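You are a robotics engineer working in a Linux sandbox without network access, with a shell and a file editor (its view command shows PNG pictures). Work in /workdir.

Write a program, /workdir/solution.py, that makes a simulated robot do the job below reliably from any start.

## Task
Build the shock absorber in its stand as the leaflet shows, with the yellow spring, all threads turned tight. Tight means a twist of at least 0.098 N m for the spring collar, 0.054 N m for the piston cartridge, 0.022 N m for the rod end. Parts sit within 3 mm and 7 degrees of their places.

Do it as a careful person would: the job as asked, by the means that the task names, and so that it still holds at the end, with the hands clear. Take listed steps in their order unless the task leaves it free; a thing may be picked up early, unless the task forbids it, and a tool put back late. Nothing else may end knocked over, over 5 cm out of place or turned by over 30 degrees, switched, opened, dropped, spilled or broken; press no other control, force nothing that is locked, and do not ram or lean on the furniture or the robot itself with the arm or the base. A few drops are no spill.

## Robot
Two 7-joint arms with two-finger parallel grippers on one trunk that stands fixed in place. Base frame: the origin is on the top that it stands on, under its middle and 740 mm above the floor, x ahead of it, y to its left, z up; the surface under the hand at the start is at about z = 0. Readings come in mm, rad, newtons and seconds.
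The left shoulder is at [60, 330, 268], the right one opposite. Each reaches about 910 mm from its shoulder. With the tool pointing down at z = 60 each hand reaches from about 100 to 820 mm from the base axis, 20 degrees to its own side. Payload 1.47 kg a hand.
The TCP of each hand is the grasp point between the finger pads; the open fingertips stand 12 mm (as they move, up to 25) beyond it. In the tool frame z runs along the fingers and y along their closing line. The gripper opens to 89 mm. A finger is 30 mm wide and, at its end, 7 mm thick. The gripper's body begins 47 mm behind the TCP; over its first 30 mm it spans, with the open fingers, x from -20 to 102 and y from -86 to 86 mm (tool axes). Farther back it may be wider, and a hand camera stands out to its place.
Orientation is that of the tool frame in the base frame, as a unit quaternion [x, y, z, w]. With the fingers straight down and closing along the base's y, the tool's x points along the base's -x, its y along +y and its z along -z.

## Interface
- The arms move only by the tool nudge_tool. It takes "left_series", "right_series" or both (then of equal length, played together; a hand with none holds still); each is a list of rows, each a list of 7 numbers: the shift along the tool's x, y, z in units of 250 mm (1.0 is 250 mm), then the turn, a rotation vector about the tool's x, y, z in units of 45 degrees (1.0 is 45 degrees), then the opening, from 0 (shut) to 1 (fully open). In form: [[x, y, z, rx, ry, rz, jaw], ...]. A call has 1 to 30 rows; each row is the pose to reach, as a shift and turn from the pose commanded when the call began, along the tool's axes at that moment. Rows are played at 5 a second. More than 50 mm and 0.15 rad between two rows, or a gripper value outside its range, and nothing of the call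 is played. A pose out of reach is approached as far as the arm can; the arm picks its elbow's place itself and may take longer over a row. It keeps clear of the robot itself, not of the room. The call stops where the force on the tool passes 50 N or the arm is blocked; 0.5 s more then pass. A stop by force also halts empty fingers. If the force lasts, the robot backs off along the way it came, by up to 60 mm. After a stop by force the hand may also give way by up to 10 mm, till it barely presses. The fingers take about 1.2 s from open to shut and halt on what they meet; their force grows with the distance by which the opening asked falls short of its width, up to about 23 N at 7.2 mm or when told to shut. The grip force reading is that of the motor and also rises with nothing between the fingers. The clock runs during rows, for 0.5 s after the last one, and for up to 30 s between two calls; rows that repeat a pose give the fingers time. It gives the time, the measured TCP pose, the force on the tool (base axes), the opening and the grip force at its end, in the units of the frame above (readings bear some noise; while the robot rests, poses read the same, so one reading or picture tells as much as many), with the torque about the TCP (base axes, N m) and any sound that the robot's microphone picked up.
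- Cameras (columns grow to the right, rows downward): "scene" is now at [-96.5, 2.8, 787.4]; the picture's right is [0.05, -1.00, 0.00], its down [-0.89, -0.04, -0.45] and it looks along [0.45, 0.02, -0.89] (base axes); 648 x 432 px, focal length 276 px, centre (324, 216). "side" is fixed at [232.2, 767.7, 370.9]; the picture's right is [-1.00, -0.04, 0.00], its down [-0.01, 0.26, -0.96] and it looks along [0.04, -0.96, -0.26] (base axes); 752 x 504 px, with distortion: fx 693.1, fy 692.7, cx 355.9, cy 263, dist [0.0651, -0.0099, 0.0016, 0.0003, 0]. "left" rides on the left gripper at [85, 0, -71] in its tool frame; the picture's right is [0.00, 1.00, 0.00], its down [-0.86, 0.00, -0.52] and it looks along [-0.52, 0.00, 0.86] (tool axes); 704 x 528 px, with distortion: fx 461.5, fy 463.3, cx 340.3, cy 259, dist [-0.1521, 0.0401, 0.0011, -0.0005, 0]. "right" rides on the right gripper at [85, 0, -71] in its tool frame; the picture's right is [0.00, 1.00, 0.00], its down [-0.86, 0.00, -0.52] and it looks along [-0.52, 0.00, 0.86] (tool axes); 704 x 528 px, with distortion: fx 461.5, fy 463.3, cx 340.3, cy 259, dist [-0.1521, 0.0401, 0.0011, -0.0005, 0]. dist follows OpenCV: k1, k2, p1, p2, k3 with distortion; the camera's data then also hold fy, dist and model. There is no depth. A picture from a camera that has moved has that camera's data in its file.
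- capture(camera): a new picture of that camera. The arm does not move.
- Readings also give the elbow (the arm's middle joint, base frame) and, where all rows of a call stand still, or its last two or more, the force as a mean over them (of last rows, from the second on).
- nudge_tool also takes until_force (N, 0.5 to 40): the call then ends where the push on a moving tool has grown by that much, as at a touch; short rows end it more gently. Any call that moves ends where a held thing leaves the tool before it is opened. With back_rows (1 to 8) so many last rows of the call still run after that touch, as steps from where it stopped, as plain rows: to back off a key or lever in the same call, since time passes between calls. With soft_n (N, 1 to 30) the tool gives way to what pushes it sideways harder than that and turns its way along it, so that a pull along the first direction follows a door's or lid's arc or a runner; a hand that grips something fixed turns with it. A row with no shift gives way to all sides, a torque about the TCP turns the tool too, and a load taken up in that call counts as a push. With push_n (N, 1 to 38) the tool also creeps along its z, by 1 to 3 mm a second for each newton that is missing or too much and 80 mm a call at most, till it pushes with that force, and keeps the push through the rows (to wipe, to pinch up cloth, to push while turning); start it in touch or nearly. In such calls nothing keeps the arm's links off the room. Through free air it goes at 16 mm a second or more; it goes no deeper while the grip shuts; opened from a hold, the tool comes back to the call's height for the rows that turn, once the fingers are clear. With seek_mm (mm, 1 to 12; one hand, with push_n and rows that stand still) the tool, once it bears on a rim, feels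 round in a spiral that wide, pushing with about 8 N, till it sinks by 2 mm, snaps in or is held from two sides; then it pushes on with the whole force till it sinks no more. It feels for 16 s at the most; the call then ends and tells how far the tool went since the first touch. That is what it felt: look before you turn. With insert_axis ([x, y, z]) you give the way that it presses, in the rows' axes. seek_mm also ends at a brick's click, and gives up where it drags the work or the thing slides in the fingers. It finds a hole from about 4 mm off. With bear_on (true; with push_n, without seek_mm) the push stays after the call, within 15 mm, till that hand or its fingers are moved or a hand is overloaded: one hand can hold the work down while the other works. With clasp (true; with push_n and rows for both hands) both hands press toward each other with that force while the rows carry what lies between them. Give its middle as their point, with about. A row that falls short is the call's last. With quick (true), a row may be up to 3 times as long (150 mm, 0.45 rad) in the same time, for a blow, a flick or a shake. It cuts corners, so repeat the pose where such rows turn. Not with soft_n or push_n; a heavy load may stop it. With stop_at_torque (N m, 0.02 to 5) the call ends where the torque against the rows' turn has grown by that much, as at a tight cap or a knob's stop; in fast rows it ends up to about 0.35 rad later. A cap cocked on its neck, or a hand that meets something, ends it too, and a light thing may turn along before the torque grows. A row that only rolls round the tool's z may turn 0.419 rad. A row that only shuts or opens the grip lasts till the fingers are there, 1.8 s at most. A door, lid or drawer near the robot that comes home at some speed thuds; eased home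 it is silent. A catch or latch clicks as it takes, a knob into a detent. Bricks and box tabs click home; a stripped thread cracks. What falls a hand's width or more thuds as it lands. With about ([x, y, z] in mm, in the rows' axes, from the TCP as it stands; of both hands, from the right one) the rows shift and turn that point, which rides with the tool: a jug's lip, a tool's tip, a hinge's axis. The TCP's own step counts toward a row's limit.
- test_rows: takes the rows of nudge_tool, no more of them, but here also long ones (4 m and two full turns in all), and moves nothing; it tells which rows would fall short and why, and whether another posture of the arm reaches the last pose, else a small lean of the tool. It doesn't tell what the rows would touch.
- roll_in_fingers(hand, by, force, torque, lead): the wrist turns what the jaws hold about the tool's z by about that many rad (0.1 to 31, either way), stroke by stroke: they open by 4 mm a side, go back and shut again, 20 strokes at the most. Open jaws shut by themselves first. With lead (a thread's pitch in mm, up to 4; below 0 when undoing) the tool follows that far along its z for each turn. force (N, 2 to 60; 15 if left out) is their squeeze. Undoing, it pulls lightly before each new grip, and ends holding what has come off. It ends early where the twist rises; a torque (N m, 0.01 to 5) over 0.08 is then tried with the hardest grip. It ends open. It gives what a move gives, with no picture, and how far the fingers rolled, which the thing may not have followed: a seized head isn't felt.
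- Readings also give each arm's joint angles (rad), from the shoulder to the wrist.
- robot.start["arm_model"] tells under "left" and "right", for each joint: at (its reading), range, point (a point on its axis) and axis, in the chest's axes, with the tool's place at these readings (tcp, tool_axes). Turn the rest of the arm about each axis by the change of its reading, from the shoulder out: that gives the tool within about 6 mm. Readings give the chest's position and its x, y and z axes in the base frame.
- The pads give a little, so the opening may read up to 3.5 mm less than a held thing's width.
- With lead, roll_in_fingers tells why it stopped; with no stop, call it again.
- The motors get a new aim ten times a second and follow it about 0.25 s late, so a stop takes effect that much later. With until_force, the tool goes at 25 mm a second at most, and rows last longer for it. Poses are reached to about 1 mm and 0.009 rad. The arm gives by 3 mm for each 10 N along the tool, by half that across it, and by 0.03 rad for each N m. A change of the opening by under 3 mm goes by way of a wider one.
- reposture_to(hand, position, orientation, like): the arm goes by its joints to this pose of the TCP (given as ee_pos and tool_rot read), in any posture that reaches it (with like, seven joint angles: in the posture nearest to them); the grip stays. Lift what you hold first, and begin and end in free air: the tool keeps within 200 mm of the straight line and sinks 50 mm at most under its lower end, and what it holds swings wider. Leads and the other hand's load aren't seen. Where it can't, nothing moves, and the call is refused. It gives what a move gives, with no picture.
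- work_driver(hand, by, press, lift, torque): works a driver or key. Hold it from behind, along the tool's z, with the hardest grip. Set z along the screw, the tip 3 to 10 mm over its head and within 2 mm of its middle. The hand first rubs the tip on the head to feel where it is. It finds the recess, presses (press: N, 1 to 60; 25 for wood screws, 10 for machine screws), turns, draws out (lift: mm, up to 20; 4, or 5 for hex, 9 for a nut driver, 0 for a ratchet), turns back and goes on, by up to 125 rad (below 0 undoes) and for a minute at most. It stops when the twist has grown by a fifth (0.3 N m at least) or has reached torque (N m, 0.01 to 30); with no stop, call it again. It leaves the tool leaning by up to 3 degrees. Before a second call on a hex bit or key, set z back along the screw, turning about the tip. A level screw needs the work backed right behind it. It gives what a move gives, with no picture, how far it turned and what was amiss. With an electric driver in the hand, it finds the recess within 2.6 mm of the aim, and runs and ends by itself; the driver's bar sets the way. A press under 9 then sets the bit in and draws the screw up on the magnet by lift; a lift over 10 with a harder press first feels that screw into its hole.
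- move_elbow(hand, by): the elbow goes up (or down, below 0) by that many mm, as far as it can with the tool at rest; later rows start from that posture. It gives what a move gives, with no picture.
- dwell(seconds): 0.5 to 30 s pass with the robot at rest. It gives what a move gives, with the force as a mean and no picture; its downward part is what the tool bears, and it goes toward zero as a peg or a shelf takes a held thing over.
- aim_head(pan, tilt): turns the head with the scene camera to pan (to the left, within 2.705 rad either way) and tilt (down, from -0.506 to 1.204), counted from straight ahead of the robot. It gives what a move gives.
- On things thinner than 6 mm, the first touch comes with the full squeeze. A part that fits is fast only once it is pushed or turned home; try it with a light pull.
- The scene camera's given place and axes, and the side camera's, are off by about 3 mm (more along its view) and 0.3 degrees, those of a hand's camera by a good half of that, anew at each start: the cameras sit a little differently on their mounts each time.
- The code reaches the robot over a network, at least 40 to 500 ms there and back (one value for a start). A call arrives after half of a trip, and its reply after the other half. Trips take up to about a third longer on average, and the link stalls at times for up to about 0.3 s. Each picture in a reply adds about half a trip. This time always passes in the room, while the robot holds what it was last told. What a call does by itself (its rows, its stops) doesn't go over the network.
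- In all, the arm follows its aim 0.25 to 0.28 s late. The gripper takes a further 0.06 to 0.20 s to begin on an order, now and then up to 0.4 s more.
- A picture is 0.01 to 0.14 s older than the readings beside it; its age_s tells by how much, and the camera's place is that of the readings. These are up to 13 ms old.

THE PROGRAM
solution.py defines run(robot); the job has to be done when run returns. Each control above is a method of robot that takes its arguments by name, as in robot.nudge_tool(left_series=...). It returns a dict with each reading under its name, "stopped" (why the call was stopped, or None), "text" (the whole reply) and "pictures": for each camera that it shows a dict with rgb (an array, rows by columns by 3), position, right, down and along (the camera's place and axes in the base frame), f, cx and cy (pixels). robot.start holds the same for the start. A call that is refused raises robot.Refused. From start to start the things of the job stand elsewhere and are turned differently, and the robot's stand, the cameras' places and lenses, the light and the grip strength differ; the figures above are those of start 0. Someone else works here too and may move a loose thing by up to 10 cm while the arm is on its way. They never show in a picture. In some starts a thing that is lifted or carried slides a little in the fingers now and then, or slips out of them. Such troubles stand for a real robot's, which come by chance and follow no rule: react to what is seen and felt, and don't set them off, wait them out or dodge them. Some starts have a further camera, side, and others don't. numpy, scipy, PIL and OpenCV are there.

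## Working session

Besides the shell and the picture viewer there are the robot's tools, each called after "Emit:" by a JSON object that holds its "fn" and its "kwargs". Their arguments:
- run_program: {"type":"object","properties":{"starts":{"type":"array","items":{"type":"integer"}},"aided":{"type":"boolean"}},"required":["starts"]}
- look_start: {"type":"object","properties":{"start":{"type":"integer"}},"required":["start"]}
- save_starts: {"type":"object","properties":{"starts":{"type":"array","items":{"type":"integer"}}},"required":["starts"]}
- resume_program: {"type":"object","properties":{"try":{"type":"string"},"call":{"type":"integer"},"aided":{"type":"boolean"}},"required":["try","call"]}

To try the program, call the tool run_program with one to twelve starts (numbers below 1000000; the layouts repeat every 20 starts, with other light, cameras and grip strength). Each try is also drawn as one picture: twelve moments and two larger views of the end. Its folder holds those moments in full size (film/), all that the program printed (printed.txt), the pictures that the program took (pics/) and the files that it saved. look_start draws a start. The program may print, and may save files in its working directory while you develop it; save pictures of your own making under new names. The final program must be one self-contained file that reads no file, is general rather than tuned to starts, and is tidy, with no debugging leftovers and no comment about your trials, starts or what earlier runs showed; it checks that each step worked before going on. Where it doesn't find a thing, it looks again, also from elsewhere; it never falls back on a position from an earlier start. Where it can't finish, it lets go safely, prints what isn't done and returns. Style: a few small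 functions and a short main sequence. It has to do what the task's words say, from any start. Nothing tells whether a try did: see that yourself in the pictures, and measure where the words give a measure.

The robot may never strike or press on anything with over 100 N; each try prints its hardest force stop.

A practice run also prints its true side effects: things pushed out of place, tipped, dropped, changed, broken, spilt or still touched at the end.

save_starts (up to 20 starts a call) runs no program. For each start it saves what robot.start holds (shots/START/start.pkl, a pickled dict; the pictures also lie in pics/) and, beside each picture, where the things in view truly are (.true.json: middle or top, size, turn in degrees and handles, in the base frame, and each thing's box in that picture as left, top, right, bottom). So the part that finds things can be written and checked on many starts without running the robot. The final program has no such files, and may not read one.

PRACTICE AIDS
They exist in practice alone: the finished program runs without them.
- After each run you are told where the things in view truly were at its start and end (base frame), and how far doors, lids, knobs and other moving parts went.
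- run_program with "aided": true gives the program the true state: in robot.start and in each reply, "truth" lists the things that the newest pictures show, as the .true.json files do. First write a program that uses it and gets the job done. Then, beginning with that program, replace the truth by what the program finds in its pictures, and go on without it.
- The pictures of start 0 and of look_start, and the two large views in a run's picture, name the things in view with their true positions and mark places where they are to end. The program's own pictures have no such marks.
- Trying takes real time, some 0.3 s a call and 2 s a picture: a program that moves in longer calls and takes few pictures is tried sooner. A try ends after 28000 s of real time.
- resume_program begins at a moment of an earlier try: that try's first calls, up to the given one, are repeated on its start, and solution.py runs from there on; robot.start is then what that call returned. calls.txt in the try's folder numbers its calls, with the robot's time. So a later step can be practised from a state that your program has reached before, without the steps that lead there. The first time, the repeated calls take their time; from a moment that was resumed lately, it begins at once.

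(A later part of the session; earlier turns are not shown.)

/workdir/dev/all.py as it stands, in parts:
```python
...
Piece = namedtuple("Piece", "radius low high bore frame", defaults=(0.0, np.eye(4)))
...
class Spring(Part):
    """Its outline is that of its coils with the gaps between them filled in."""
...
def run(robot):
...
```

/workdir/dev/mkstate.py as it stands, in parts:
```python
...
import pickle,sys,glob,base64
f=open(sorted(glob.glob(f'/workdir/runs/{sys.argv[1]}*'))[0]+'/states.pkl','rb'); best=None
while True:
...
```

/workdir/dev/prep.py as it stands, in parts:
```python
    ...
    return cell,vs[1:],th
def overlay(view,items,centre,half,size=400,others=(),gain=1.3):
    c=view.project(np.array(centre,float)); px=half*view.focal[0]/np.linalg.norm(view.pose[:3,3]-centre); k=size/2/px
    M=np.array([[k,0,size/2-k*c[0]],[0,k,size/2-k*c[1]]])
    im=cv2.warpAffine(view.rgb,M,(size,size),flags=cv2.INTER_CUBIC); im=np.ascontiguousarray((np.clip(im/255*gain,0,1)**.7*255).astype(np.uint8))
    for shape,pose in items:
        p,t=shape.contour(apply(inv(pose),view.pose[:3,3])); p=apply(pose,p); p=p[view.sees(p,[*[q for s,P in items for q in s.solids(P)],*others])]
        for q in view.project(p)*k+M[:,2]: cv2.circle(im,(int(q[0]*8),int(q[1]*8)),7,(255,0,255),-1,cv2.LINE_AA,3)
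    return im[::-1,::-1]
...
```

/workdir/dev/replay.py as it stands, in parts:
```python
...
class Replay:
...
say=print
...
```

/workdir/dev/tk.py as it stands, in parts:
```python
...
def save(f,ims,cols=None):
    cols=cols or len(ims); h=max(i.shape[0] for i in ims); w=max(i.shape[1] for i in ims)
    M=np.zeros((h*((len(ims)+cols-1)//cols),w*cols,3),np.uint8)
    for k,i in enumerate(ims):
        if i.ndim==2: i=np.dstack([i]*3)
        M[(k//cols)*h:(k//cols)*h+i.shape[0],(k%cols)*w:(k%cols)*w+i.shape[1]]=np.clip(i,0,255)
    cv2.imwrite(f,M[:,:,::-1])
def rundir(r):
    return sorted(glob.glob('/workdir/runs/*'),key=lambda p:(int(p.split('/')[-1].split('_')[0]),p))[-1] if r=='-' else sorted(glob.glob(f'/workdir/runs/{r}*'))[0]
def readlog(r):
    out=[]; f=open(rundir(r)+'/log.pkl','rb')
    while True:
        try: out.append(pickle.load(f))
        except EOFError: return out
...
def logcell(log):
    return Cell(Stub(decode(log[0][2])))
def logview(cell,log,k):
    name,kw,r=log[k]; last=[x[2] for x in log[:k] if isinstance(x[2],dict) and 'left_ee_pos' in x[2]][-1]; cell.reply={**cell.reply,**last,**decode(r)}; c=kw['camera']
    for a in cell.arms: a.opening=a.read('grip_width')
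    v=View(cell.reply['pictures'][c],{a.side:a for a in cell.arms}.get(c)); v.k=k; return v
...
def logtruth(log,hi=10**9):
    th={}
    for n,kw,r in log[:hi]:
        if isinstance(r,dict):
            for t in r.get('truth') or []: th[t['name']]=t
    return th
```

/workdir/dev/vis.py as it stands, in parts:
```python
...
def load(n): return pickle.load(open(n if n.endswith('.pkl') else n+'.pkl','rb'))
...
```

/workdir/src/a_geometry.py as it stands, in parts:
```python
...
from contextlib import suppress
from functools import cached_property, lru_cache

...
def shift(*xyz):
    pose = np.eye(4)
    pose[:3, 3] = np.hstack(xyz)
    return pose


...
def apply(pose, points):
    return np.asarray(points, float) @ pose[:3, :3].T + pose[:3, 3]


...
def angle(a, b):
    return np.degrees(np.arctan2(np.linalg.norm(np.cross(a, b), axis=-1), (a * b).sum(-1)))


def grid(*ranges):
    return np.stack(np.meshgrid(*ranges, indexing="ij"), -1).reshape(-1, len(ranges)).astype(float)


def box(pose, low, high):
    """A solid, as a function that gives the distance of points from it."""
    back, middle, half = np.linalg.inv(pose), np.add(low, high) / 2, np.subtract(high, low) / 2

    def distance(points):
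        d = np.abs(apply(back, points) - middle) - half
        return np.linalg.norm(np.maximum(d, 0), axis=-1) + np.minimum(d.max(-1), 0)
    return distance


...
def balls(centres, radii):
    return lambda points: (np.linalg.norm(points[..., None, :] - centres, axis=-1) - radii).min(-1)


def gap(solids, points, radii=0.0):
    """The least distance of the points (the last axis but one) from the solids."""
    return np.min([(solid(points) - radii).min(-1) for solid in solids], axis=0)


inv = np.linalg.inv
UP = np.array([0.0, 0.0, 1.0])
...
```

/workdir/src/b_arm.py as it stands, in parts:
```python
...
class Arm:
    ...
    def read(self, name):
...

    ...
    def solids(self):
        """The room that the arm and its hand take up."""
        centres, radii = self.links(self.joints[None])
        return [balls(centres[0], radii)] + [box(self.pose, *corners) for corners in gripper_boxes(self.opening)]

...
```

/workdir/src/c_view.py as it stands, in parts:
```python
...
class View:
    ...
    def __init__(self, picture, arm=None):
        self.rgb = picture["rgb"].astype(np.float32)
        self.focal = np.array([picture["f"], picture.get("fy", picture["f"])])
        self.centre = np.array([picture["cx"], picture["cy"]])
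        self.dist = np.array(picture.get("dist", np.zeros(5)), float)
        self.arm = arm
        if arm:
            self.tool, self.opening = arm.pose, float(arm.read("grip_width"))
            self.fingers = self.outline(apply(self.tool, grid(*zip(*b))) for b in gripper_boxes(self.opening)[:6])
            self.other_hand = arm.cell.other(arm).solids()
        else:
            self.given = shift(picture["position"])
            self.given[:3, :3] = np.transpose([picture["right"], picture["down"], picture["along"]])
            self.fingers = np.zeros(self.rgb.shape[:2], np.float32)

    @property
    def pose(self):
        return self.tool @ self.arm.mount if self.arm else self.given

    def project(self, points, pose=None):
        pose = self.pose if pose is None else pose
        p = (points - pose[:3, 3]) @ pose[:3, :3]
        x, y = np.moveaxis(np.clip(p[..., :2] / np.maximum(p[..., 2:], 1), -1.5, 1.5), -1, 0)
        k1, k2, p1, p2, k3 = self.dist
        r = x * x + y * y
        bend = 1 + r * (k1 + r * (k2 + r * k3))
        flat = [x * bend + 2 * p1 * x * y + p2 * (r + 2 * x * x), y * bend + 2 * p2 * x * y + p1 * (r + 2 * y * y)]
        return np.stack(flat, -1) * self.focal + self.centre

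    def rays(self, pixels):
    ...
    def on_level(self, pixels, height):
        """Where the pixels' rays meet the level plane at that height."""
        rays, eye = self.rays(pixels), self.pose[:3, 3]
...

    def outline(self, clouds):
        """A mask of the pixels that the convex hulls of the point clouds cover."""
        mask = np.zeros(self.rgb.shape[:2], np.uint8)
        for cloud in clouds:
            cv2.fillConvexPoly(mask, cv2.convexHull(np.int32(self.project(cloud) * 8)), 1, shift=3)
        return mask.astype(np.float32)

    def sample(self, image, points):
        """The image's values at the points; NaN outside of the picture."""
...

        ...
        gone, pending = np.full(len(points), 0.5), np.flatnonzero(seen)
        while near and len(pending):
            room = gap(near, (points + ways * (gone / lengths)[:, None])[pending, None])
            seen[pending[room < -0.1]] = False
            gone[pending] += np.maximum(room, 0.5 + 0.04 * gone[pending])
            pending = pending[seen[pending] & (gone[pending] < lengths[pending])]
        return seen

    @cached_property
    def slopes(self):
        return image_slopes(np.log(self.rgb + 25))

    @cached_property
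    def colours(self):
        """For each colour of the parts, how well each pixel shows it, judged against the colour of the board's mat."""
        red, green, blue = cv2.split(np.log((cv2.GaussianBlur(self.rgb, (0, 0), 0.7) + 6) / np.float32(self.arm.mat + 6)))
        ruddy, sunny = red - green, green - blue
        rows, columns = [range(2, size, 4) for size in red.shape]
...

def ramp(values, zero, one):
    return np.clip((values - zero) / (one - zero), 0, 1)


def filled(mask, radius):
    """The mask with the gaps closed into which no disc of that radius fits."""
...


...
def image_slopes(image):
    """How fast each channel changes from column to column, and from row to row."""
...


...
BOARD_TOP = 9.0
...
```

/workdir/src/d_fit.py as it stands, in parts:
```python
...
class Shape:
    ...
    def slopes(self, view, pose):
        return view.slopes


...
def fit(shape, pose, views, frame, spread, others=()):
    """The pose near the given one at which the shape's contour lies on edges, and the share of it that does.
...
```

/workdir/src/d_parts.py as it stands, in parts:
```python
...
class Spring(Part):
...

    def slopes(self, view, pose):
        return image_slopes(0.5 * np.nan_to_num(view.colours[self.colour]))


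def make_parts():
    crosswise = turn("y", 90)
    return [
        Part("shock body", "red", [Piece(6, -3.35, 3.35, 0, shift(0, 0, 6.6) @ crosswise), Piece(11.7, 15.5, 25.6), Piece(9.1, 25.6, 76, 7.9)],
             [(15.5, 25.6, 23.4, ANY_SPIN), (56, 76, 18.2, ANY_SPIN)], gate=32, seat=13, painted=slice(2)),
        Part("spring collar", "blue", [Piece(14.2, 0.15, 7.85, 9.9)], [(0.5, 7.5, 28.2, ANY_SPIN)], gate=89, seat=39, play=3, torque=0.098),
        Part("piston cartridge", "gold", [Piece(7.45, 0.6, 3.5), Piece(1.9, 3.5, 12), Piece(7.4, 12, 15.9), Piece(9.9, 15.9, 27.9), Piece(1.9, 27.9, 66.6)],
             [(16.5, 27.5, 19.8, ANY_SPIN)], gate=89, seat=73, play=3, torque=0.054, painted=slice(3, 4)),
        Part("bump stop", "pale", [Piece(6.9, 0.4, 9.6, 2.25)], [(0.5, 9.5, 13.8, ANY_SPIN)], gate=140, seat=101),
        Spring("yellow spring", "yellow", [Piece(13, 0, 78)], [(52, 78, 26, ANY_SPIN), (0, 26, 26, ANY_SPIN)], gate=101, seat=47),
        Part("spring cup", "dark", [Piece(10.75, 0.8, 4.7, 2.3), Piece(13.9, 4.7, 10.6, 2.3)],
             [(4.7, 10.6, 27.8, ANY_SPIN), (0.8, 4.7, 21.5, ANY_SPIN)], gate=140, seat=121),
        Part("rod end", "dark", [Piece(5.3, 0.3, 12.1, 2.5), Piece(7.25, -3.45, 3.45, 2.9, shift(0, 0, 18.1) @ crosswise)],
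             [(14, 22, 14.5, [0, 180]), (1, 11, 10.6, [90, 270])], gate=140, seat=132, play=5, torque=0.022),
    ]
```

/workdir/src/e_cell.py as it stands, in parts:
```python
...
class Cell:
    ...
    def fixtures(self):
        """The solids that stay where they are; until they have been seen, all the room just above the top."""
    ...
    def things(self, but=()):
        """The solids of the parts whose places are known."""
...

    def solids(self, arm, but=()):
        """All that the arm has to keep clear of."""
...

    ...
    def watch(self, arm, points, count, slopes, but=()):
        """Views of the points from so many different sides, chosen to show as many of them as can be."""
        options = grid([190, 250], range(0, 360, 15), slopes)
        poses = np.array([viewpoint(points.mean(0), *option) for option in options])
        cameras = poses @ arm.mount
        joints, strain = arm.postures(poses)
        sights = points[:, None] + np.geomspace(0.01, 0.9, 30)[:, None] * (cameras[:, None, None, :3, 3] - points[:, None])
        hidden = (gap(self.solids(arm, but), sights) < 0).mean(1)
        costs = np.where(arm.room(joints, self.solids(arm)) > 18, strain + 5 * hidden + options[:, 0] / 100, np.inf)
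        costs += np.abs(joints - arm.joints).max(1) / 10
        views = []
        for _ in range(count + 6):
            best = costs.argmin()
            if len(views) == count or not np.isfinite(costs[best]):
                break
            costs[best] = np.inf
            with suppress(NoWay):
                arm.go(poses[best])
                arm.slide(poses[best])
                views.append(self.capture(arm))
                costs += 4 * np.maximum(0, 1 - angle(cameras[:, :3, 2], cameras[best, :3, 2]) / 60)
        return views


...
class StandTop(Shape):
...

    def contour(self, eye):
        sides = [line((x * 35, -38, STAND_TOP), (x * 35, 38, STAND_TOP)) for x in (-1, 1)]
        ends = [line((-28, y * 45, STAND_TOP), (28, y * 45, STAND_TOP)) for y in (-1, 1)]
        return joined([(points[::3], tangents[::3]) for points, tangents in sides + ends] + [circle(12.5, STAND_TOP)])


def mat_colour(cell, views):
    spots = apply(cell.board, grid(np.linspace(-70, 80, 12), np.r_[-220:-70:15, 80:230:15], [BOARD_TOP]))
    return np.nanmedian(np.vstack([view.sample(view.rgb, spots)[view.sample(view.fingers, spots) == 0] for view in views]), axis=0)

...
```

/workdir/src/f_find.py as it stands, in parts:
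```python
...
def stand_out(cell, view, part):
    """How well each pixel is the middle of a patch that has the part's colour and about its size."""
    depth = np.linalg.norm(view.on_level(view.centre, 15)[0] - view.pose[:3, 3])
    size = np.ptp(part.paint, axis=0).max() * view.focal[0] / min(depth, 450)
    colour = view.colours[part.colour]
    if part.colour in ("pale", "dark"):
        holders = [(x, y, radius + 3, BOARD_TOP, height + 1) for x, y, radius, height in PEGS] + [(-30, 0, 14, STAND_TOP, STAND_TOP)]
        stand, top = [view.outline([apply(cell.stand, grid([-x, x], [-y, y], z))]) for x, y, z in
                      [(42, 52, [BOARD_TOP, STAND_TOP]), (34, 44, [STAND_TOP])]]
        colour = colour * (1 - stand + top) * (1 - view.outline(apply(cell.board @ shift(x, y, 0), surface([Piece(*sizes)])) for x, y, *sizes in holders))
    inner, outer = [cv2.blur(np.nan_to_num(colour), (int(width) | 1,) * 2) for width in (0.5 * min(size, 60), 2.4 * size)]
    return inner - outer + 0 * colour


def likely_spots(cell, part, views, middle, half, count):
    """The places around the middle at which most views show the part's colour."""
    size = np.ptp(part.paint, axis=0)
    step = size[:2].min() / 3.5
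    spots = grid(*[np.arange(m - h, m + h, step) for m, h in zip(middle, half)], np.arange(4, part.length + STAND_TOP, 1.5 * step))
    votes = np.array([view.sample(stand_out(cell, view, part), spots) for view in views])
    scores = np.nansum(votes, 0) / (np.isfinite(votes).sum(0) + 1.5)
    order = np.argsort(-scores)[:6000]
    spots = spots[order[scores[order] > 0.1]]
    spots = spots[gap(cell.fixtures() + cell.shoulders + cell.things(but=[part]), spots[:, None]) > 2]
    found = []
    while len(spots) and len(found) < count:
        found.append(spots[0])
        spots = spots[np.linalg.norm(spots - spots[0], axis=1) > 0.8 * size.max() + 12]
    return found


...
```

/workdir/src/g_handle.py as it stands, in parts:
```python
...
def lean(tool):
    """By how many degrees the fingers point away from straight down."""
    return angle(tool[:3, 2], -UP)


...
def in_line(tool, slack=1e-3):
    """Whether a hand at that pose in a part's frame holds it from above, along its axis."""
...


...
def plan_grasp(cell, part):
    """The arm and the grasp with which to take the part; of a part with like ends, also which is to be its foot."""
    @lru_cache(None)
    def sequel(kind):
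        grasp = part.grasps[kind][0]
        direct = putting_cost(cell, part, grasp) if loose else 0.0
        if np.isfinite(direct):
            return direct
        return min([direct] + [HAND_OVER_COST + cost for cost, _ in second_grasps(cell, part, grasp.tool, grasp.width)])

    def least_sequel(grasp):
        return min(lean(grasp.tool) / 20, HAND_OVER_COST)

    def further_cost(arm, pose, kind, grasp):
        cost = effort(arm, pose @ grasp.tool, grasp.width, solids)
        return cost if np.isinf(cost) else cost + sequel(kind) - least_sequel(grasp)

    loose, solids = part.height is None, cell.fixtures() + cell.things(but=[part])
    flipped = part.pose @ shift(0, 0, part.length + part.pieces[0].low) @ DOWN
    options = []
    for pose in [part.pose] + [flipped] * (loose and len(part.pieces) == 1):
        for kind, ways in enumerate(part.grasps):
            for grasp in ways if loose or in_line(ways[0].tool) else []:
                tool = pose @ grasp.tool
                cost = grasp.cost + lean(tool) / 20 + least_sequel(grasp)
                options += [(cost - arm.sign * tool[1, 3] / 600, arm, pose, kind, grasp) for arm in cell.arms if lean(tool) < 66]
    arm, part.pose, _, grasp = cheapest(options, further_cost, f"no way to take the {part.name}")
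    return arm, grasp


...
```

```bash
cd /workdir; sed -n '/===== rod end/,$p' runs/022_start7/out.txt | grep '^\[' | cut -c1-170; grep -h "rolled'\|fingers rolled" runs/022_start*/out.txt | cut -c1-150 | sort | uniq -c | sort -rn | head -30
cat > dev/t_prof.py <<'E'
from replay import *
import cProfile,pstats,resource,builtins
r=Replay(sys.argv[1]); base=resource.getrusage(0).ru_maxrss//1024
print=lambda *a,**k:None
p=cProfile.Profile(); p.enable()
try: run(r)
except End as e: say('END',e)
p.disable(); say('rss',base,resource.getrusage(0).ru_maxrss//1024,'calls',r.n)
pstats.Stats(p).sort_stats('cumtime').print_stats(38)
E
cd dev; OMP_NUM_THREADS=1 timeout 560 python t_prof.py 022_start7 2>&1 | cut -c1-130
```

```text
[709] closed left t 1430.5 [332.2, 179.5, 41.1] F [0.1, 0.4, -0.2] T [-0.01, -0.03, -0.03] w 14.8 24.6 
[730] above left t 1462.6 [239.1, 3.6, 173.5] F [0.3, 0.2, 0.8] T [-0.02, -0.03, 0.02] w 14.8 25.2 
[  0.31  -0.59 142.11]
[731] entered left t 1464.9 [238.3, 3.7, 167.9] F [0.6, 0.3, 1.3] T [0.0, -0.01, -0.01] w 14.8 24.9 
[ -0.56  -0.86 136.52] 137.0
[734] upright left t 1469.2 [238.8, 16.1, 168.3] F [-0.4, -0.1, 3.0] T [-0.03, 0.04, -0.01] w 14.8 25.1 
[734] low left t 1469.2 [238.8, 16.1, 168.3] F [-0.4, -0.1, 3.0] T [-0.03, 0.04, -0.01] w 14.8 25.1 
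[ -0.16   0.22 136.52] 137.0
[735] low left t 1470.9 [239.0, 15.7, 168.3] F [-0.5, -0.3, 1.5] T [-0.05, 0.01, 0.0] w 14.8 25.0 stopped in row 5 (left hand): the force on the tool changed by as much a
[  0.04  -0.12 136.52] 137.0
[736] rolled left t 1538.8 [238.5, 15.3, 166.7] F [-0.6, 0.7, -0.2] T [-0.01, 0.01, 0.01] w 22.6 0.1 
['fingers rolled: 19.373', 'strokes: 7']
[739] rolled left t 1617.7 [237.6, 17.3, 165.1] F [-0.7, -0.3, 0.2] T [0.03, -0.02, 0.0] w 22.6 0.1 the twist at the wrist rose to the torque asked for
['fingers rolled: 18.117', 'strokes: 8', 'stopped: the twist at the wrist rose to the torque asked for']
[741] rolled left t 1630.2 [238.4, 16.6, 164.9] F [0.3, 0.6, 0.0] T [-0.02, -0.01, -0.01] w 23.0 0.1 the twist at the wrist rose to the torque asked for
['fingers rolled: 0.035', 'strokes: 2', 'stopped: the twist at the wrist rose to the torque asked for']
[769] upright left t 1671.6 [239.0, 16.3, 163.9] F [-1.0, -0.6, 2.6] T [0.03, 0.02, 0.03] w 14.7 24.7 
[790] upright left t 1706.3 [238.8, 16.2, 164.5] F [-0.4, 0.0, 0.0] T [0.02, 0.03, -0.04] w 15.0 24.9 
[819] upright left t 1749.6 [239.4, 16.6, 164.4] F [-0.4, -0.1, -0.2] T [0.01, 0.01, 0.02] w 14.6 24.9 
      8 ['fingers rolled: 0.035', 'strokes: 2', 'stopped: the twist at the wrist rose to the torque asked for']
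      3 ['fingers rolled: 16.057', 'strokes: 6']
      2 ['fingers rolled: 2.443', 'strokes: 3', 'stopped: the twist at the wrist rose to the torque asked for']
      1 ['fingers rolled: 3.473', 'strokes: 4', 'stopped: the twist at the wrist rose to the torque asked for']
      1 ['fingers rolled: 2.985', 'strokes: 3', 'stopped: the twist at the wrist rose to the torque asked for']
      1 ['fingers rolled: 2.653', 'strokes: 3', 'stopped: the twist at the wrist rose to the torque asked for']
      1 ['fingers rolled: 19.373', 'strokes: 7']
      1 ['fingers rolled: 19.076', 'strokes: 8', 'stopped: the twist at the wrist rose to the torque asked for']
      1 ['fingers rolled: 19.042', 'strokes: 8', 'stopped: the twist at the wrist rose to the torque asked for']
      1 ['fingers rolled: 19.024', 'strokes: 8', 'stopped: the twist at the wrist rose to the torque asked for']
      1 ['fingers rolled: 18.902', 'strokes: 8', 'stopped: the twist at the wrist rose to the torque asked for']
      1 ['fingers rolled: 18.867', 'strokes: 8', 'stopped: the twist at the wrist rose to the torque asked for']
      1 ['fingers rolled: 18.117', 'strokes: 8', 'stopped: the twist at the wrist rose to the torque asked for']
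      1 ['fingers rolled: 16.755', 'strokes: 6']
      1 ['fingers rolled: 16.232', 'strokes: 6']
      1 ['fingers rolled: 0.384', 'strokes: 2', 'stopped: the twist at the wrist rose to the torque asked for']
      1 ['fingers rolled: 0.332', 'strokes: 2', 'stopped: the twist at the wrist rose to the torque asked for']
      1 ['fingers rolled: 0.209', 'strokes: 2', 'stopped: the twist at the wrist rose to the torque asked for']
survey shock body [(1.58, array([224., 126.,  85.])), (1.51, array([224., 126.,  85.])), (0.6, array([487., -69.,  43.])), (0.31, 
survey spring collar [(1.7, array([362.,   2.,   9.])), (1.62, array([362.,   2.,  17.]))]
survey piston cartridge [(1.32, array([309., -56.,   9.])), (1.12, array([313., -60.,   8.])), (0.38, array([ 91., -64.,  11.])), 
survey bump stop [(1.6, array([346., 129.,   9.])), (0.78, array([432.,  90.,   6.])), (0.78, array([333., 180.,  10.])), (0.6, ar
survey yellow spring [(1.54, array([107., -61.,  77.])), (1.49, array([107., -61.,  77.])), (0.25, array([ 312., -177.,   87.]))]
survey spring cup [(1.46, array([144.,  13.,   0.])), (1.01, array([140.,  16.,  15.])), (0.65, array([328., 172.,  22.])), (0.54,
survey rod end [(1.6, array([332., 180.,   8.])), (0.77, array([142.,  25.,   9.])), (0.67, array([474.,  12.,  32.])), (0.48, arr
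===== shock body 62 87.8
close shock body 3 [(1.68, array([224. , 125.9,  85.2]), 180), (1.68, array([224. , 125.9,  85.2]), 180), (1.6, array([224.1, 125.
approach shock body left pitch 180 lean 0 in tool [-0.    0.   -6.55] 23.4 0.0
last look 0.59 1.0 [-0.2   0.19  0.  ]
hold shock body 0.5700161786992848 [-0.22 -0.07 -0.28] [-0.05 -0.21  0.25]
hold shock body 0.563090344918761 [ 0.57  0.05 -0.12] [ 0.14 -0.13  0.85]
[ 0.11 -0.2  35.09]
[ 1.11 -0.3  26.79] 13.0
[-0.16  0.78 15.5 ] 13.0
[ 0.    0.51 13.  ] 13.0
inspect shock body 3 [(0.72, 12.6), (0.7, 12.6), (0.32, 25.0), (0.3, 25.3)] [ 0.18  0.42 12.61] 
===== spring collar 143 291.4
close spring collar 3 [(1.71, array([362.2,   2.1,   9.1]), 0)] 
approach spring collar left pitch 0 lean 0 in tool [ 0.   0.  26.4] 28.2 1.29
last look 0.74 0.98 [-0.15  0.3  -0.  ]
hold spring collar 0.5550077992978504 [-0.01 -0.05 -0.51] [0.18 0.97 0.  ]
axis [0.69, 0.69, 0.69] [ 0.21  0.43 20.13] [ 0.03  0.76 88.74]
[ 0.09  0.25 91.65]
[ 0.27 -0.21 82.55] 42.0
[ 0.35 -0.37 44.18] 42.0
[-0.26 -0.32 42.48] 42.0
Traceback (most recent call last):
  File "/workdir/dev/t_prof.py", line 6, in <module>
    try: run(r)
         ~~~^^^
  File "/workdir/dev/all.py", line 1454, in run
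    build_in(cell, part)
    ~~~~~~~~^^^^^^^^^^^^
  File "/workdir/dev/all.py", line 1418, in build_in
    advance(cell, part)
    ~~~~~~~^^^^^^^^^^^^
  File "/workdir/dev/all.py", line 1409, in advance
    screw(cell, arm)
    ~~~~~^^^^^^^^^^^
  File "/workdir/dev/all.py", line 1364, in screw
    state(arm, 'rolled'); print(brief(cell.reply))  # DEV
                                ^^^^^
NameError: name 'brief' is not defined
```

```bash
cd /workdir/dev; cat >> tk.py <<'E'
def brief(r): return ''
def quiet(): globals()['print']=lambda *a,**k:None
E
sed -i 's/^print=lambda.*/quiet()/' t_prof.py; OMP_NUM_THREADS=1 timeout 570 python t_prof.py 022_start7 2>&1 | cut -c1-130
```

```text
rss 191 1222 calls 833
         100570460 function calls (100567557 primitive calls) in 259.159 seconds

   Ordered by: cumulative time
   List reduced from 577 to 38 due to restriction <38>

   ncalls  tottime  percall  cumtime  percall filename:lineno(function)
        1    0.000    0.000  259.214  259.214 /workdir/dev/all.py:1447(run)
        7    0.014    0.002  203.480   29.069 /workdir/dev/all.py:1413(build_in)
        9    0.001    0.000  166.696   18.522 /workdir/dev/all.py:1395(advance)
    87009    2.172    0.000   97.410    0.001 /workdir/dev/all.py:96(gap)
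       18    0.014    0.001   68.176    3.788 /workdir/dev/all.py:996(search)
        7    0.001    0.000   67.396    9.628 /workdir/dev/all.py:1186(pick)
       10    0.007    0.001   67.339    6.734 /workdir/dev/all.py:1175(approach)
       27    0.266    0.010   66.104    2.448 /workdir/dev/all.py:780(watch)
       10    0.926    0.093   65.387    6.539 /workdir/dev/all.py:1122(plan_grasp)
        9    0.015    0.002   64.078    7.120 /workdir/dev/all.py:1035(locate)
      388    0.136    0.000   55.907    0.144 /workdir/dev/all.py:575(fit)
   309126   11.497    0.000   51.791    0.000 /workdir/dev/all.py:74(distance)
   658442    3.981    0.000   49.382    0.000 /workdir/dev/all.py:62(angle)
   644781    0.969    0.000   49.346    0.000 /workdir/dev/all.py:1071(lean)
       11    0.001    0.000   48.491    4.408 /workdir/dev/all.py:1010(survey)
 3598/776    0.037    0.000   44.825    0.058 /workdir/dev/all.py:507(joined)
     3598    0.028    0.000   44.764    0.012 /workdir/dev/all.py:582(<genexpr>)
     2822    2.934    0.001   44.736    0.016 /workdir/dev/all.py:535(edge_profiles)
       12    0.007    0.001   44.178    3.681 /workdir/dev/all.py:1373(inspect)
        7    0.001    0.000   42.573    6.082 /workdir/dev/all.py:1021(look_closely)
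  3171400   39.217    0.000   39.217    0.000 {method 'reduce' of 'numpy.ufunc' objects}
      200    0.013    0.000   36.874    0.184 /workdir/dev/all.py:296(go)
      272    0.034    0.000   36.744    0.135 /workdir/dev/all.py:261(route)
   542237   21.531    0.000   34.253    0.000 /workdir/dev/all.py:83(distance)
      222    0.002    0.000   32.141    0.145 /workdir/dev/all.py:990(judge)
      222    0.008    0.000   31.624    0.142 /workdir/dev/all.py:977(fit_resting)
     1100    5.188    0.005   28.326    0.026 /workdir/dev/all.py:195(refine)
      720    0.018    0.000   26.930    0.037 /workdir/dev/all.py:253(room)
       62    0.325    0.005   26.101    0.421 /workdir/dev/all.py:955(trial_poses)
     3792    2.301    0.001   25.627    0.007 /workdir/dev/all.py:364(sees)
      980    1.854    0.002   25.264    0.026 /workdir/dev/all.py:937(contrast)
   928767   22.162    0.000   22.431    0.000 /workdir/dev/all.py:53(apply)
       16    0.030    0.002   21.490    1.343 /workdir/dev/all.py:1037(guesses)
        7    0.010    0.001   21.351    3.050 /workdir/dev/all.py:1310(put)
      606    0.036    0.000   20.091    0.033 /workdir/dev/all.py:209(postures)
```

```bash
cd /workdir; python - <<'E'
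def sub(f,a,b,n=1):
    s=open(f).read(); assert a in s,(f,a); open(f,'w').write(s.replace(a,b) if n==0 else s.replace(a,b,n))
s=open('src/a_geometry.py').read()
a,b=s.index('def box('),s.index('def gap(')
s=s[:a]+'''def coordinates(pose, points):
    """The x, y and z of the points as the pose places them."""
    return (pose[:3, :3].copy() @ points.reshape(-1, 3).T + pose[:3, 3:]).reshape(3, *points.shape[:-1])


def outside(*overs):
    """The distance from a solid, from how far points lie beyond each pair of its faces."""
    return np.sqrt(sum(np.maximum(over, 0) ** 2 for over in overs)) + np.minimum(reduce(np.maximum, overs), 0)


def box(pose, low, high):
    """A solid, as a function that gives the distance of points from it."""
    back, half = inv(pose @ shift(np.add(low, high) / 2)), np.subtract(high, low) / 2
    return lambda points: outside(*[np.abs(values) - size for values, size in zip(coordinates(back, points), half)])


def cylinder(pose, radius, low, high, bore=0.0):
    back = inv(pose @ shift(0, 0, (low + high) / 2))

    def distance(points):
        x, y, z = coordinates(back, points)
        reach = np.sqrt(x * x + y * y)
        return outside(np.maximum(reach - radius, bore - reach) if bore else reach - radius, np.abs(z) - (high - low) / 2)
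    return distance


def ball(centre, radius):
    return lambda points: np.sqrt(sum((points[..., k] - centre[k]) ** 2 for k in range(3))) - radius


'''+s[b:]
s=s.replace('from functools import cached_property, lru_cache','from functools import cached_property, lru_cache, reduce')
s=s.replace('''    pose = np.eye(4)
    pose[:3, 3] = np.hstack(xyz)''','''    pose = np.eye(4)
    pose[:3, 3] = xyz if len(xyz) == 3 else np.hstack(xyz)''')
open('src/a_geometry.py','w').write(s)
sub('src/b_arm.py','return [balls(centres[0], radii)] + [box','return list(map(ball, centres[0], radii)) + [box')
sub('src/g_handle.py','return angle(tool[:3, 2], -UP)','return np.degrees(np.arctan2(np.hypot(tool[0, 2], tool[1, 2]), -tool[2, 2]))')
sub('src/g_handle.py','''            for grasp in ways if loose or in_line(ways[0].tool) else []:
                tool = pose @ grasp.tool
                cost = grasp.cost + lean(tool) / 20 + least_sequel(grasp)
                options += [(cost - arm.sign * tool[1, 3] / 600, arm, pose, kind, grasp) for arm in cell.arms if lean(tool) < 66]
''','''            for grasp in ways if loose or in_line(ways[0].tool) else []:
                tool = pose @ grasp.tool
                if lean(tool) < 66:
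                    cost = grasp.cost + lean(tool) / 20 + least_sequel(grasp)
                    options += [(cost - arm.sign * tool[1, 3] / 600, arm, pose, kind, grasp) for arm in cell.arms]
''')
# view memory
sub('src/c_view.py','self.rgb = picture["rgb"].astype(np.float32)','self.picture = picture["rgb"]')
sub('src/c_view.py','self.fingers = np.zeros(self.rgb.shape[:2], np.float32)','self.fingers = self.outline([])')
sub('src/c_view.py','mask = np.zeros(self.rgb.shape[:2], np.uint8)','mask = np.zeros(self.picture.shape[:2], np.uint8)')
sub('src/c_view.py','''    @property
    def pose(self):
        return self.tool''','''    @property
    def rgb(self):
        return np.float32(self.picture)

    @property
    def pose(self):
        return self.tool''')
s=open('src/c_view.py').read()
a,b=s.index('    @cached_property\n    def slopes'),s.index('def ramp(')
s=s[:a]+'''    @lru_cache(6)
    def slopes(self):
        return image_slopes(np.log(self.rgb + 25))

    def on_mat(self):
        """A mask of the pixels that show the board."""
        rows, columns = [range(2, size, 4) for size in self.fingers.shape]
        spots = apply(inv(self.arm.cell.board), self.on_level(grid(rows, columns)[:, ::-1], BOARD_TOP))
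        return cv2.resize(np.float32((np.abs(spots[:, :2]) < (97, 237)).all(1)).reshape(len(rows), -1), self.fingers.shape[::-1])

    @lru_cache(22)
    def colour(self, name):
        """How well each pixel shows that colour, judged against the colour of the board's mat; NaN on the fingers."""
        red, green, blue = cv2.split(np.log((cv2.GaussianBlur(self.rgb, (0, 0), 0.7) + 6) / np.float32(self.arm.mat + 6)))
        ruddy, sunny = red - green, green - blue
        if name == "red":
            shown = ramp(ruddy - np.maximum(sunny, 0), 0.4, 0.8)
        elif name == "blue":
            shown = ramp(ruddy, -0.2, -0.4) * ramp(sunny, -0.15, -0.3)
        elif name == "gold":
            shown = ramp(sunny, 0.5, 0.7) * ramp(ruddy, 0.15, 0.25) * ramp(ruddy, 0.7, 0.5)
        elif name == "yellow":
            shown = filled(np.uint8((sunny - 1.3 * ruddy > 0.22) & (ruddy > 0) & (green > -1.6)), 30)
        else:
            odd = ramp(sunny, 0.22, 0.15) * np.maximum(1 - self.on_mat(), ramp(ruddy + sunny, 0.05, 0.12))
            dark = ramp(green + 0.8 * sunny.clip(0, 0.3), -0.45, -0.7)
            plain = ramp(ruddy, 0.45, 0.35) * ramp(ruddy, -0.3, -0.2) * ramp(sunny, -0.25, -0.15)
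            shown = np.maximum(odd * (1 - dark), 0.7 * dark) if name == "pale" else np.maximum(dark, odd * ramp(green, 0.8, -0.3))
            shown = cv2.morphologyEx(plain * shown, cv2.MORPH_OPEN, np.ones((3, 3)))
        return np.where(cv2.dilate(self.fingers, np.ones((7, 7))) > 0, np.nan, shown)


'''+s[b:]
open('src/c_view.py','w').write(s)
sub('src/d_fit.py','return view.slopes\n','return view.slopes()\n')
sub('src/d_parts.py','view.colours[self.colour]','view.colour(self.colour)')
sub('src/f_find.py','view.colours[part.colour]','view.colour(part.colour)',0)
sub('src/f_find.py','''    votes = np.array([view.sample(stand_out(cell, view, part), spots) for view in views])
    scores = np.nansum(votes, 0) / (np.isfinite(votes).sum(0) + 1.5)
''','''    maps = [stand_out(cell, view, part) for view in views]
    votes = (np.array([view.sample(image, chunk) for view, image in zip(views, maps)]) for chunk in np.array_split(spots, len(spots) // 20000 + 1))
    scores = np.hstack([np.nansum(vote, 0) / (np.isfinite(vote).sum(0) + 1.5) for vote in votes])
''')
sub('src/e_cell.py','''        options = grid([190, 250], range(0, 360, 15), slopes)
''','''        options, points = grid([190, 250], range(0, 360, 15), slopes), points[::len(points) // 50 + 1]
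''')
sub('src/d_parts.py','''    def slopes(self, view, pose):
        return image_slopes(0.5''','''    def contour(self, eye):
        points, tangents = super().contour(eye)
        side_shows = ((eye - points) * points)[:, :2].sum(1) > 0
        end_shows = (eye - points)[:, 2] * (points[:, 2] - self.length / 2) > 0
        keep = (side_shows != end_shows) | (tangents[:, 2] != 0)
        return points[keep], tangents[keep]

    def slopes(self, view, pose):
        return image_slopes(0.5''')
sub('dev/prep.py',"M=np.array([[k,0,size/2-k*c[0]],[0,k,size/2-k*c[1]]])\n    im=cv2.warpAffine(view.rgb,","M=np.array([[k,0,size/2-k*c[0]],[0,k,size/2-k*c[1]]])\n    im=cv2.warpAffine(view.rgb if image is None else np.nan_to_num(image)[...,None]*np.float32([190,190,190]),")
sub('dev/prep.py',"others=(),gain=1.3):","others=(),gain=1.3,image=None):")
E
cat > dev/at.py <<'E'
from prep import *
def states(run):
    f=open(rundir(run)+'/states.pkl','rb'); out={}
    while True:
        try: n,s=pickle.load(f); out[n]=s
        except EOFError: return out
class Run:
    """cell state and views at any call of a recorded run"""
    def __init__(s,run):
        s.log=readlog(run); s.st=states(run); s.cell=logcell(s.log); s.caps=[k for k,x in enumerate(s.log) if x[0]=='capture']
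        s.out=open(rundir(run)+'/out.txt').read().splitlines()
        s.steps=[(l[6:].rsplit(' ',2)[0],int(l.split()[-2])) for l in s.out if l.startswith('=====') and 'straighten' not in l]
    def at(s,n):
        """state just before call n+1"""
        cell=s.cell; c,arms,parts=s.st[n]; vars(cell).update(c)
        for p,d in zip(cell.parts,parts): vars(p).update(d)
        for a,d in zip(cell.arms,arms): vars(a).update(d); a.load=next((p for p in cell.parts if p.name==d['load']),None)
        cell.reply={**cell.reply,**[x[2] for x in s.log[:n+1] if isinstance(x[2],dict) and 'left_ee_pos' in x[2]][-1]}
        return cell
    def views(s,lo,hi): return [logview(s.cell,s.log,k) for k in s.caps if lo<=k<=hi]
    def span(s,name,i=0):
        j=[j for j,(n,k) in enumerate(s.steps) if n==name][i]; return s.steps[j][1],(s.steps[j+1][1] if j+1<len(s.steps) else len(s.log)-2)
    def truth(s,n): return logtruth(s.log,n+1)
E
cd dev; OMP_NUM_THREADS=1 python - <<'E'
from at import *
ims=[]
for run in ('022_start7','022_start1','022_start12'):
    R=Run(run); lo,hi=R.span('yellow spring'); R.at(lo); vs=R.views(lo,hi); print([v.k for v in vs])
    part=R.cell.parts[4]
    cell=R.at(vs[6].k); arm=[a for a in cell.arms if a.load][0]; P=part.pose
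    pose,share=fit(part,P,vs[4:7],P@shift(0,0,60),[2,2,2,2,2,0],cell.solids(arm)); print('hand',share,(inv(P)@pose)[:3,3])
    for v in vs[4:6]:
        c=apply(pose,[0,0,30]); ims+=[overlay(v,[(part,pose)],c,55,220),overlay(v,[],c,55,220,image=v.colour('yellow'))]
    cell=R.at(hi); part.pose=None; P=cell.axis@shift(0,0,47)
    pose,share=fit(part,P,vs[7:10],P,[.7,.7,2,1,1,0],cell.fixtures()+cell.things()); print('stand',share,(inv(P)@pose)[:3,3])
    for v in vs[7:8]:
        c=apply(pose,[0,0,39]); ims+=[overlay(v,[(part,pose)],c,55,220),overlay(v,[],c,55,220,image=v.colour('yellow'))]
save('m.png',ims,6)
E
```

```text
[333, 338, 341, 344, 348, 361, 365, 366, 388, 391, 394]
hand 0.37302658788141724 [1.51 0.45 1.54]
stand 0.317399760116045 [ 0.54  0.42 -0.74]
[354, 359, 362, 366, 371, 385, 386, 408, 411, 414]
hand 0.5022755384979236 [-0.11  0.48  1.73]
stand 0.38893850490599907 [-0.28 -0.31 -1.02]
[345, 350, 353, 356, 361, 380, 383, 384, 403, 406, 409]
hand 0.3477839859961223 [ 1.2  -0.37 -0.48]
stand 0.2836380877739024 [-0.95 -0.36  0.86]
```

View /workdir/dev/m.png

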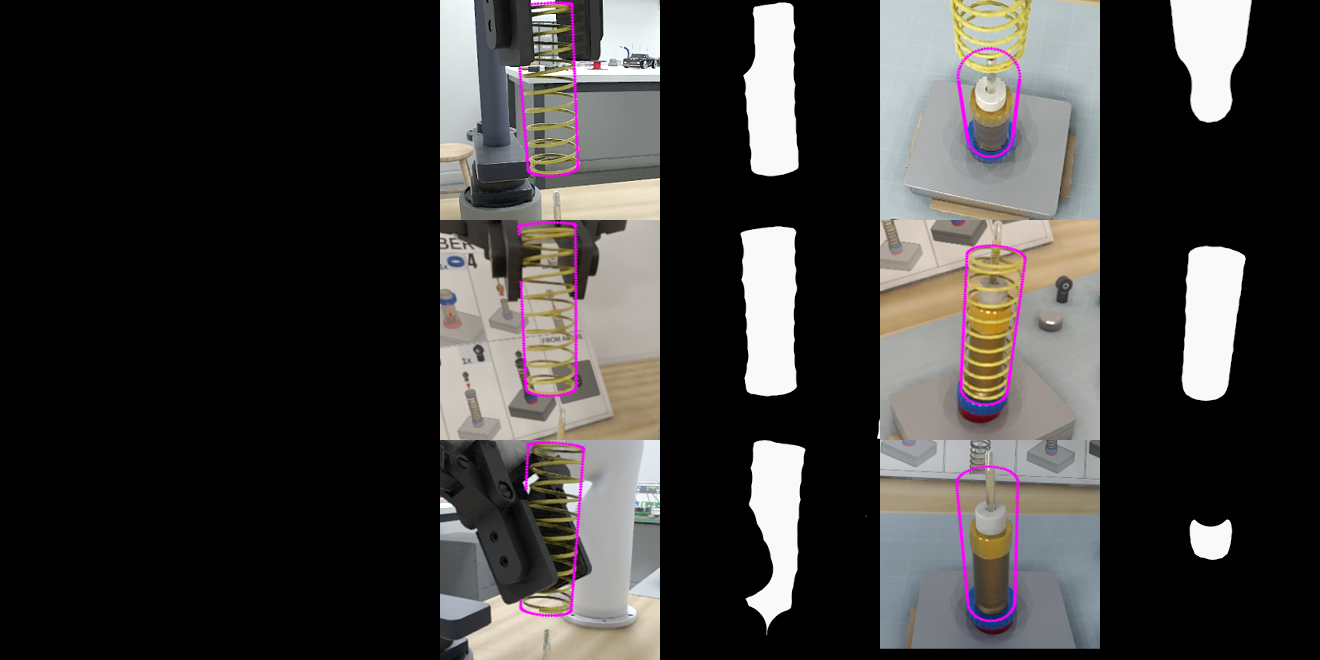

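```bash
cd /workdir/dev; OMP_NUM_THREADS=1 python - <<'E'
from at import *
import copy
data=[]
for run in ('022_start7','022_start1','022_start12','022_start0','022_start9'):
    R=Run(run); lo,hi=R.span('yellow spring'); R.at(lo); vs=R.views(lo+1,hi); part=R.cell.parts[4]
    n=len(vs); k=7 
    cell=R.at(vs[3].k); data.append(('table',part.pose.copy(),vs[:3],cell.fixtures(),[1,1,1,2,2,0]))
    cell=R.at(vs[6].k); arm=[a for a in cell.arms if a.load][0]
    data.append(('hand',part.pose.copy(),vs[4:7],cell.solids(arm),[2,2,2,2,2,0]))
    cell=R.at(hi); part.pose=None
    data.append(('stand',cell.axis@shift(0,0,47),vs[7:],cell.fixtures()+cell.things(),[.7,.7,2,1,1,0]))
for r,lo,hi in [(13,0,78),(12.8,0,78),(12.6,0,78),(12.4,0,78),(12.2,0,78),(12.6,.5,77.5),(12.6,1,77),(12.6,1.5,76.5),(12.6,-.5,78.5)]:
    S=Spring('s','yellow',[Piece(r,lo,hi)],[],0,0); S.length=78; out={}
    for kind,P,vs,oth,sp in data:
        pose,share=fit(S,P,vs,P@shift(0,0,39),sp,oth); out.setdefault(kind,[]).append((share,(inv(P)@pose)[2,3]))
    print(r,lo,hi,{k:np.array(v)[:,0].round(2) for k,v in out.items()},np.array(out['stand'])[:,1])
E
```

```text
Traceback (most recent call last):
  File "<stdin>", line 8, in <module>
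IndexError: list index out of range
```

```bash
cd /workdir/dev; cat > /tmp/sp.py <<'E'
import sys; sys.path.insert(0,'/workdir/dev')
from at import *
data=[]
for run in ('022_start7','022_start1','022_start12','022_start0','022_start9'):
    R=Run(run); lo,hi=R.span('yellow spring'); R.at(lo); vs=R.views(lo+1,hi); part=R.cell.parts[4]
    held=[v for v in vs if any(a['load'] for a in R.st[v.k-1][1])]; print(len(vs),[v.k for v in vs],[v.k for v in held])
    cell=R.at(vs[3].k); data.append(('table',part.pose.copy(),vs[:3],cell.fixtures(),[1,1,1,2,2,0]))
    cell=R.at(held[-1].k-1); arm=[a for a in cell.arms if a.load][0]
    data.append(('hand',part.pose.copy(),held,cell.solids(arm),[2,2,2,2,2,0]))
    cell=R.at(hi); part.pose=None
    data.append(('stand',cell.axis@shift(0,0,47),[v for v in vs if v.k>held[-1].k],cell.fixtures()+cell.things(),[.7,.7,2,1,1,0]))
for r,lo,hi in [(13,0,78),(12.8,0,78),(12.6,0,78),(12.4,0,78),(12.2,0,78),(12.6,.5,77.5),(12.6,1,77),(12.6,1.5,76.5),(12.6,-.5,78.5)]:
    S=Spring('s','yellow',[Piece(r,lo,hi)],[],0,0); S.length=78; out={}
    for kind,P,vs,oth,sp in data:
        pose,share=fit(S,P,vs,P@shift(0,0,39),sp,oth); out.setdefault(kind,[]).append((share,(inv(P)@pose)[2,3]))
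    print(r,lo,hi,*[np.array(v)[:,0].round(2) for k,v in out.items()],np.array(out['stand'])[:,1])
E
OMP_NUM_THREADS=1 python /tmp/sp.py
```

```text
10 [338, 341, 344, 348, 361, 365, 366, 388, 391, 394] [361, 365, 366]
9 [359, 362, 366, 371, 385, 386, 408, 411, 414] [385, 386]
10 [350, 353, 356, 361, 380, 383, 384, 403, 406, 409] [380, 383, 384]
10 [441, 444, 447, 451, 465, 469, 470, 486, 490, 495] [465, 469, 470]
9 [351, 354, 357, 361, 375, 379, 380, 406, 410] [375, 379, 380]
13 0 78 [0.66 0.52 0.44 0.52 0.56] [0.4  0.5  0.3  0.37 0.34] [0.41 0.4  0.37 0.38 0.45] [ 1.17 -1.01  0.75 -0.9  -1.05]
12.8 0 78 [0.6  0.57 0.47 0.55 0.7 ] [0.48 0.51 0.31 0.42 0.36] [0.51 0.51 0.43 0.49 0.55] [ 0.97 -0.9   0.68 -0.92 -1.18]
12.6 0 78 [0.49 0.53 0.45 0.55 0.7 ] [0.53 0.59 0.3  0.41 0.36] [0.54 0.6  0.47 0.61 0.6 ] [-0.24 -0.78  0.57 -0.98 -1.15]
12.4 0 78 [0.47 0.44 0.42 0.52 0.6 ] [0.46 0.6  0.31 0.37 0.34] [0.53 0.59 0.57 0.63 0.71] [-0.04 -0.8  -1.27 -0.75 -1.09]
12.2 0 78 [0.47 0.37 0.44 0.46 0.5 ] [0.47 0.52 0.35 0.37 0.39] [0.51 0.51 0.6  0.53 0.68] [ 0.1  -0.61 -1.29 -0.77 -1.01]
12.6 0.5 77.5 [0.47 0.5  0.47 0.57 0.68] [0.51 0.61 0.34 0.43 0.35] [0.62 0.62 0.5  0.61 0.62] [-0.04  0.15 -0.45 -0.33 -0.44]
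12.6 1 77 [0.47 0.49 0.45 0.54 0.67] [0.45 0.6  0.34 0.39 0.4 ] [0.64 0.62 0.55 0.62 0.62] [ 0.01 -0.23 -0.38 -0.27 -0.35]
12.6 1.5 76.5 [0.46 0.44 0.42 0.51 0.61] [0.44 0.63 0.39 0.39 0.35] [0.6  0.56 0.52 0.57 0.57] [-0.4   0.21  0.04 -0.2   0.13]
12.6 -0.5 78.5 [0.48 0.48 0.44 0.55 0.71] [0.46 0.57 0.31 0.39 0.36] [0.61 0.61 0.52 0.61 0.63] [-1.22 -1.42 -1.84 -1.44 -1.69]
```

```bash
cd /workdir/dev; sed -i 's/\[Piece(13, 0, 78)\]/[Piece(12.55, 1, 77)]/' ../src/d_parts.py; OMP_NUM_THREADS=1 python - <<'E'
from at import *
log=readlog('022_start12'); last={}
for k,(n,kw,r) in enumerate(log[:420]):
    if isinstance(r,str): print(k,'refused',kw['hand'],np.round(kw['position']),np.round(kw['like'],1),'from',np.round([x[2] for x in log[:k] if isinstance(x[2],dict) and 'left_ee_pos' in x[2]][-1][kw['hand']+'_joint angles'],1)); continue
    for t in r.get('truth') or []:
        if t['name'] in('shock leaflet','yellow spring') and k<375:
            v=(t['centre'],t['yaw'],t['tilt'])
            if last.get(t['name'])!=v: print(k,n,r.get('clock'),t['name'],v); last[t['name']]=v
print(sum(1 for x in log[:85] if x[0]=='capture'))
log=readlog('022_start0')
for k in range(312,322):
    n,kw,r=log[k]; print(k,n,r.get('clock'),r.get('right_ee_pos'),r.get('right_grip_width'),r.get('stopped'),[l for l in r['text'].split('\n') if 'sound' in l or 'hear' in l])
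E
grep -h '^axis\|^inspect' ../runs/022_start*/out.txt | awk '/^axis/{a=$0} /^inspect/{print $2, a}' | sed 's/axis \[[^]]*\] \[[^]]*\]//' | grep -v 'yellow\|shock' | cut -c1-60 | paste - - - -
```

```text
0 start 0.0 yellow spring ([363.0, -121.0, 36.0], -81.0, 47)
0 start 0.0 shock leaflet ([467.0, -168.0, 133.0], -92.0, 0)
8 refused left [ 118. -106.  146.] [ 1.4 -0.  -0.   2.3  0.   0.8 -0.6] from [ 1.2 -0.   0.1  2.3  0.2  0.9 -2.1]
10 refused left [ 118. -106.  146.] [ 1.4 -0.  -0.   2.3  0.   0.8 -0.6] from [ 1.2 -0.2  0.1  2.1  0.2  1.3 -2.1]
12 refused left [ 118. -106.  146.] [ 1.4 -0.  -0.   2.3  0.   0.8 -0.6] from [ 1.3 -0.2  0.1  2.1  0.1  1.1 -0.6]
15 refused left [ 118. -106.  146.] [ 1.4 -0.  -0.   2.3  0.   0.8 -0.6] from [ 1.3 -0.2  0.1  2.1  0.1  1.1 -0.6]
17 refused left [ 118. -106.  146.] [ 1.4 -0.  -0.   2.3  0.   0.8 -0.6] from [-0.1 -0.6 -0.   2.1 -0.   1.7 -0.6]
20 refused left [ 118. -106.  146.] [ 1.4 -0.  -0.   2.3  0.   0.8 -0.6] from [-0.1 -0.6 -0.   2.1 -0.   1.7 -0.6]
23 refused left [ 118. -106.  146.] [ 1.4 -0.  -0.   2.3  0.   0.8 -0.6] from [ 1.4 -0.2 -0.   2.1  0.   1.1 -0.6]
27 refused left [ 118. -106.  146.] [ 1.4 -0.  -0.   2.3  0.   0.8 -0.6] from [ 1.4 -0.2 -0.   2.1  0.   1.1 -0.6]
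132 reposture_to 274.8 yellow spring ([364.0, -121.0, 36.0], -80.0, 48)
132 reposture_to 274.8 shock leaflet ([468.0, -167.0, 133.0], -92.0, 0)
351 reposture_to 852.0 yellow spring ([365.0, -121.0, 35.0], -80.0, 51)
351 reposture_to 852.0 shock leaflet ([472.0, -169.0, 133.0], -93.0, 0)
365 nudge_tool 886.2 yellow spring ([365.0, -121.0, 34.0], -80.0, 52)
365 nudge_tool 886.2 shock leaflet ([473.0, -169.0, 133.0], -93.0, 0)
371 nudge_tool 893.5 yellow spring ([365.0, -122.0, 34.0], -82.0, 52)
372 nudge_tool 895.2 yellow spring ([366.0, -122.0, 60.0], -82.0, 52)
373 nudge_tool 896.5 yellow spring ([365.0, -121.0, 115.0], -82.0, 52)
374 reposture_to 898.2 yellow spring ([364.0, -121.0, 256.0], -82.0, 52)
19
312 capture None None None None []
313 nudge_tool 778.4 [402.1, -275.0, 47.4] 28.1 None []
314 nudge_tool 779.5 [401.6, -274.7, 47.9] 28.1 None []
315 nudge_tool 781.1 [402.9, -274.8, 36.1] 28.1 None []
316 nudge_tool 782.2 [400.6, -274.6, 36.3] 28.1 None []
317 nudge_tool 783.4 [400.6, -275.5, 36.2] 28.1 None []
318 nudge_tool 784.5 [400.7, -274.6, 36.0] 28.1 None []
319 nudge_tool 785.7 [401.7, -274.7, 36.1] 28.1 None []
320 nudge_tool 786.9 [400.5, -275.6, 36.9] 28.1 None []
321 nudge_tool 788.0 [400.5, -275.6, 36.9] 28.1 None []
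spring  [-0.65  0.72 88.51]	piston  [ 0.16 -3.45 88.57]	bump  [ -0.39  -5.91 139.45]	bump  [ -0.47  -6.13 139.54]
spring  [ 0.02  0.24 88.55]	piston  [ 0.1  -2.49 88.09]	bump  [  0.05   1.88 139.89]	spring  [ 0.09  0.79 88.44]
piston  [-0.    2.6  88.22]	bump  [  0.66   7.71 139.32]	spring  [ 0.14 -1.18 88.85]	piston  [-0.41 -3.83 88.31]
bump  [ -0.47  -6.57 139.74]	spring  [ -0.26  -9.06 139.25]	rod  [  0.61   5.98 139.66]	rod  [  0.51   7.81 139.52]
rod  [  0.64   8.63 139.48]	rod  [  0.4    3.73 139.82]	spring  [ 0.54 -3.36 88.44]	spring  [ 0.47  3.76 88.33]
piston  [ 0.27  0.55 88.41]	bump  [ -0.61  -6.   139.59]		
```

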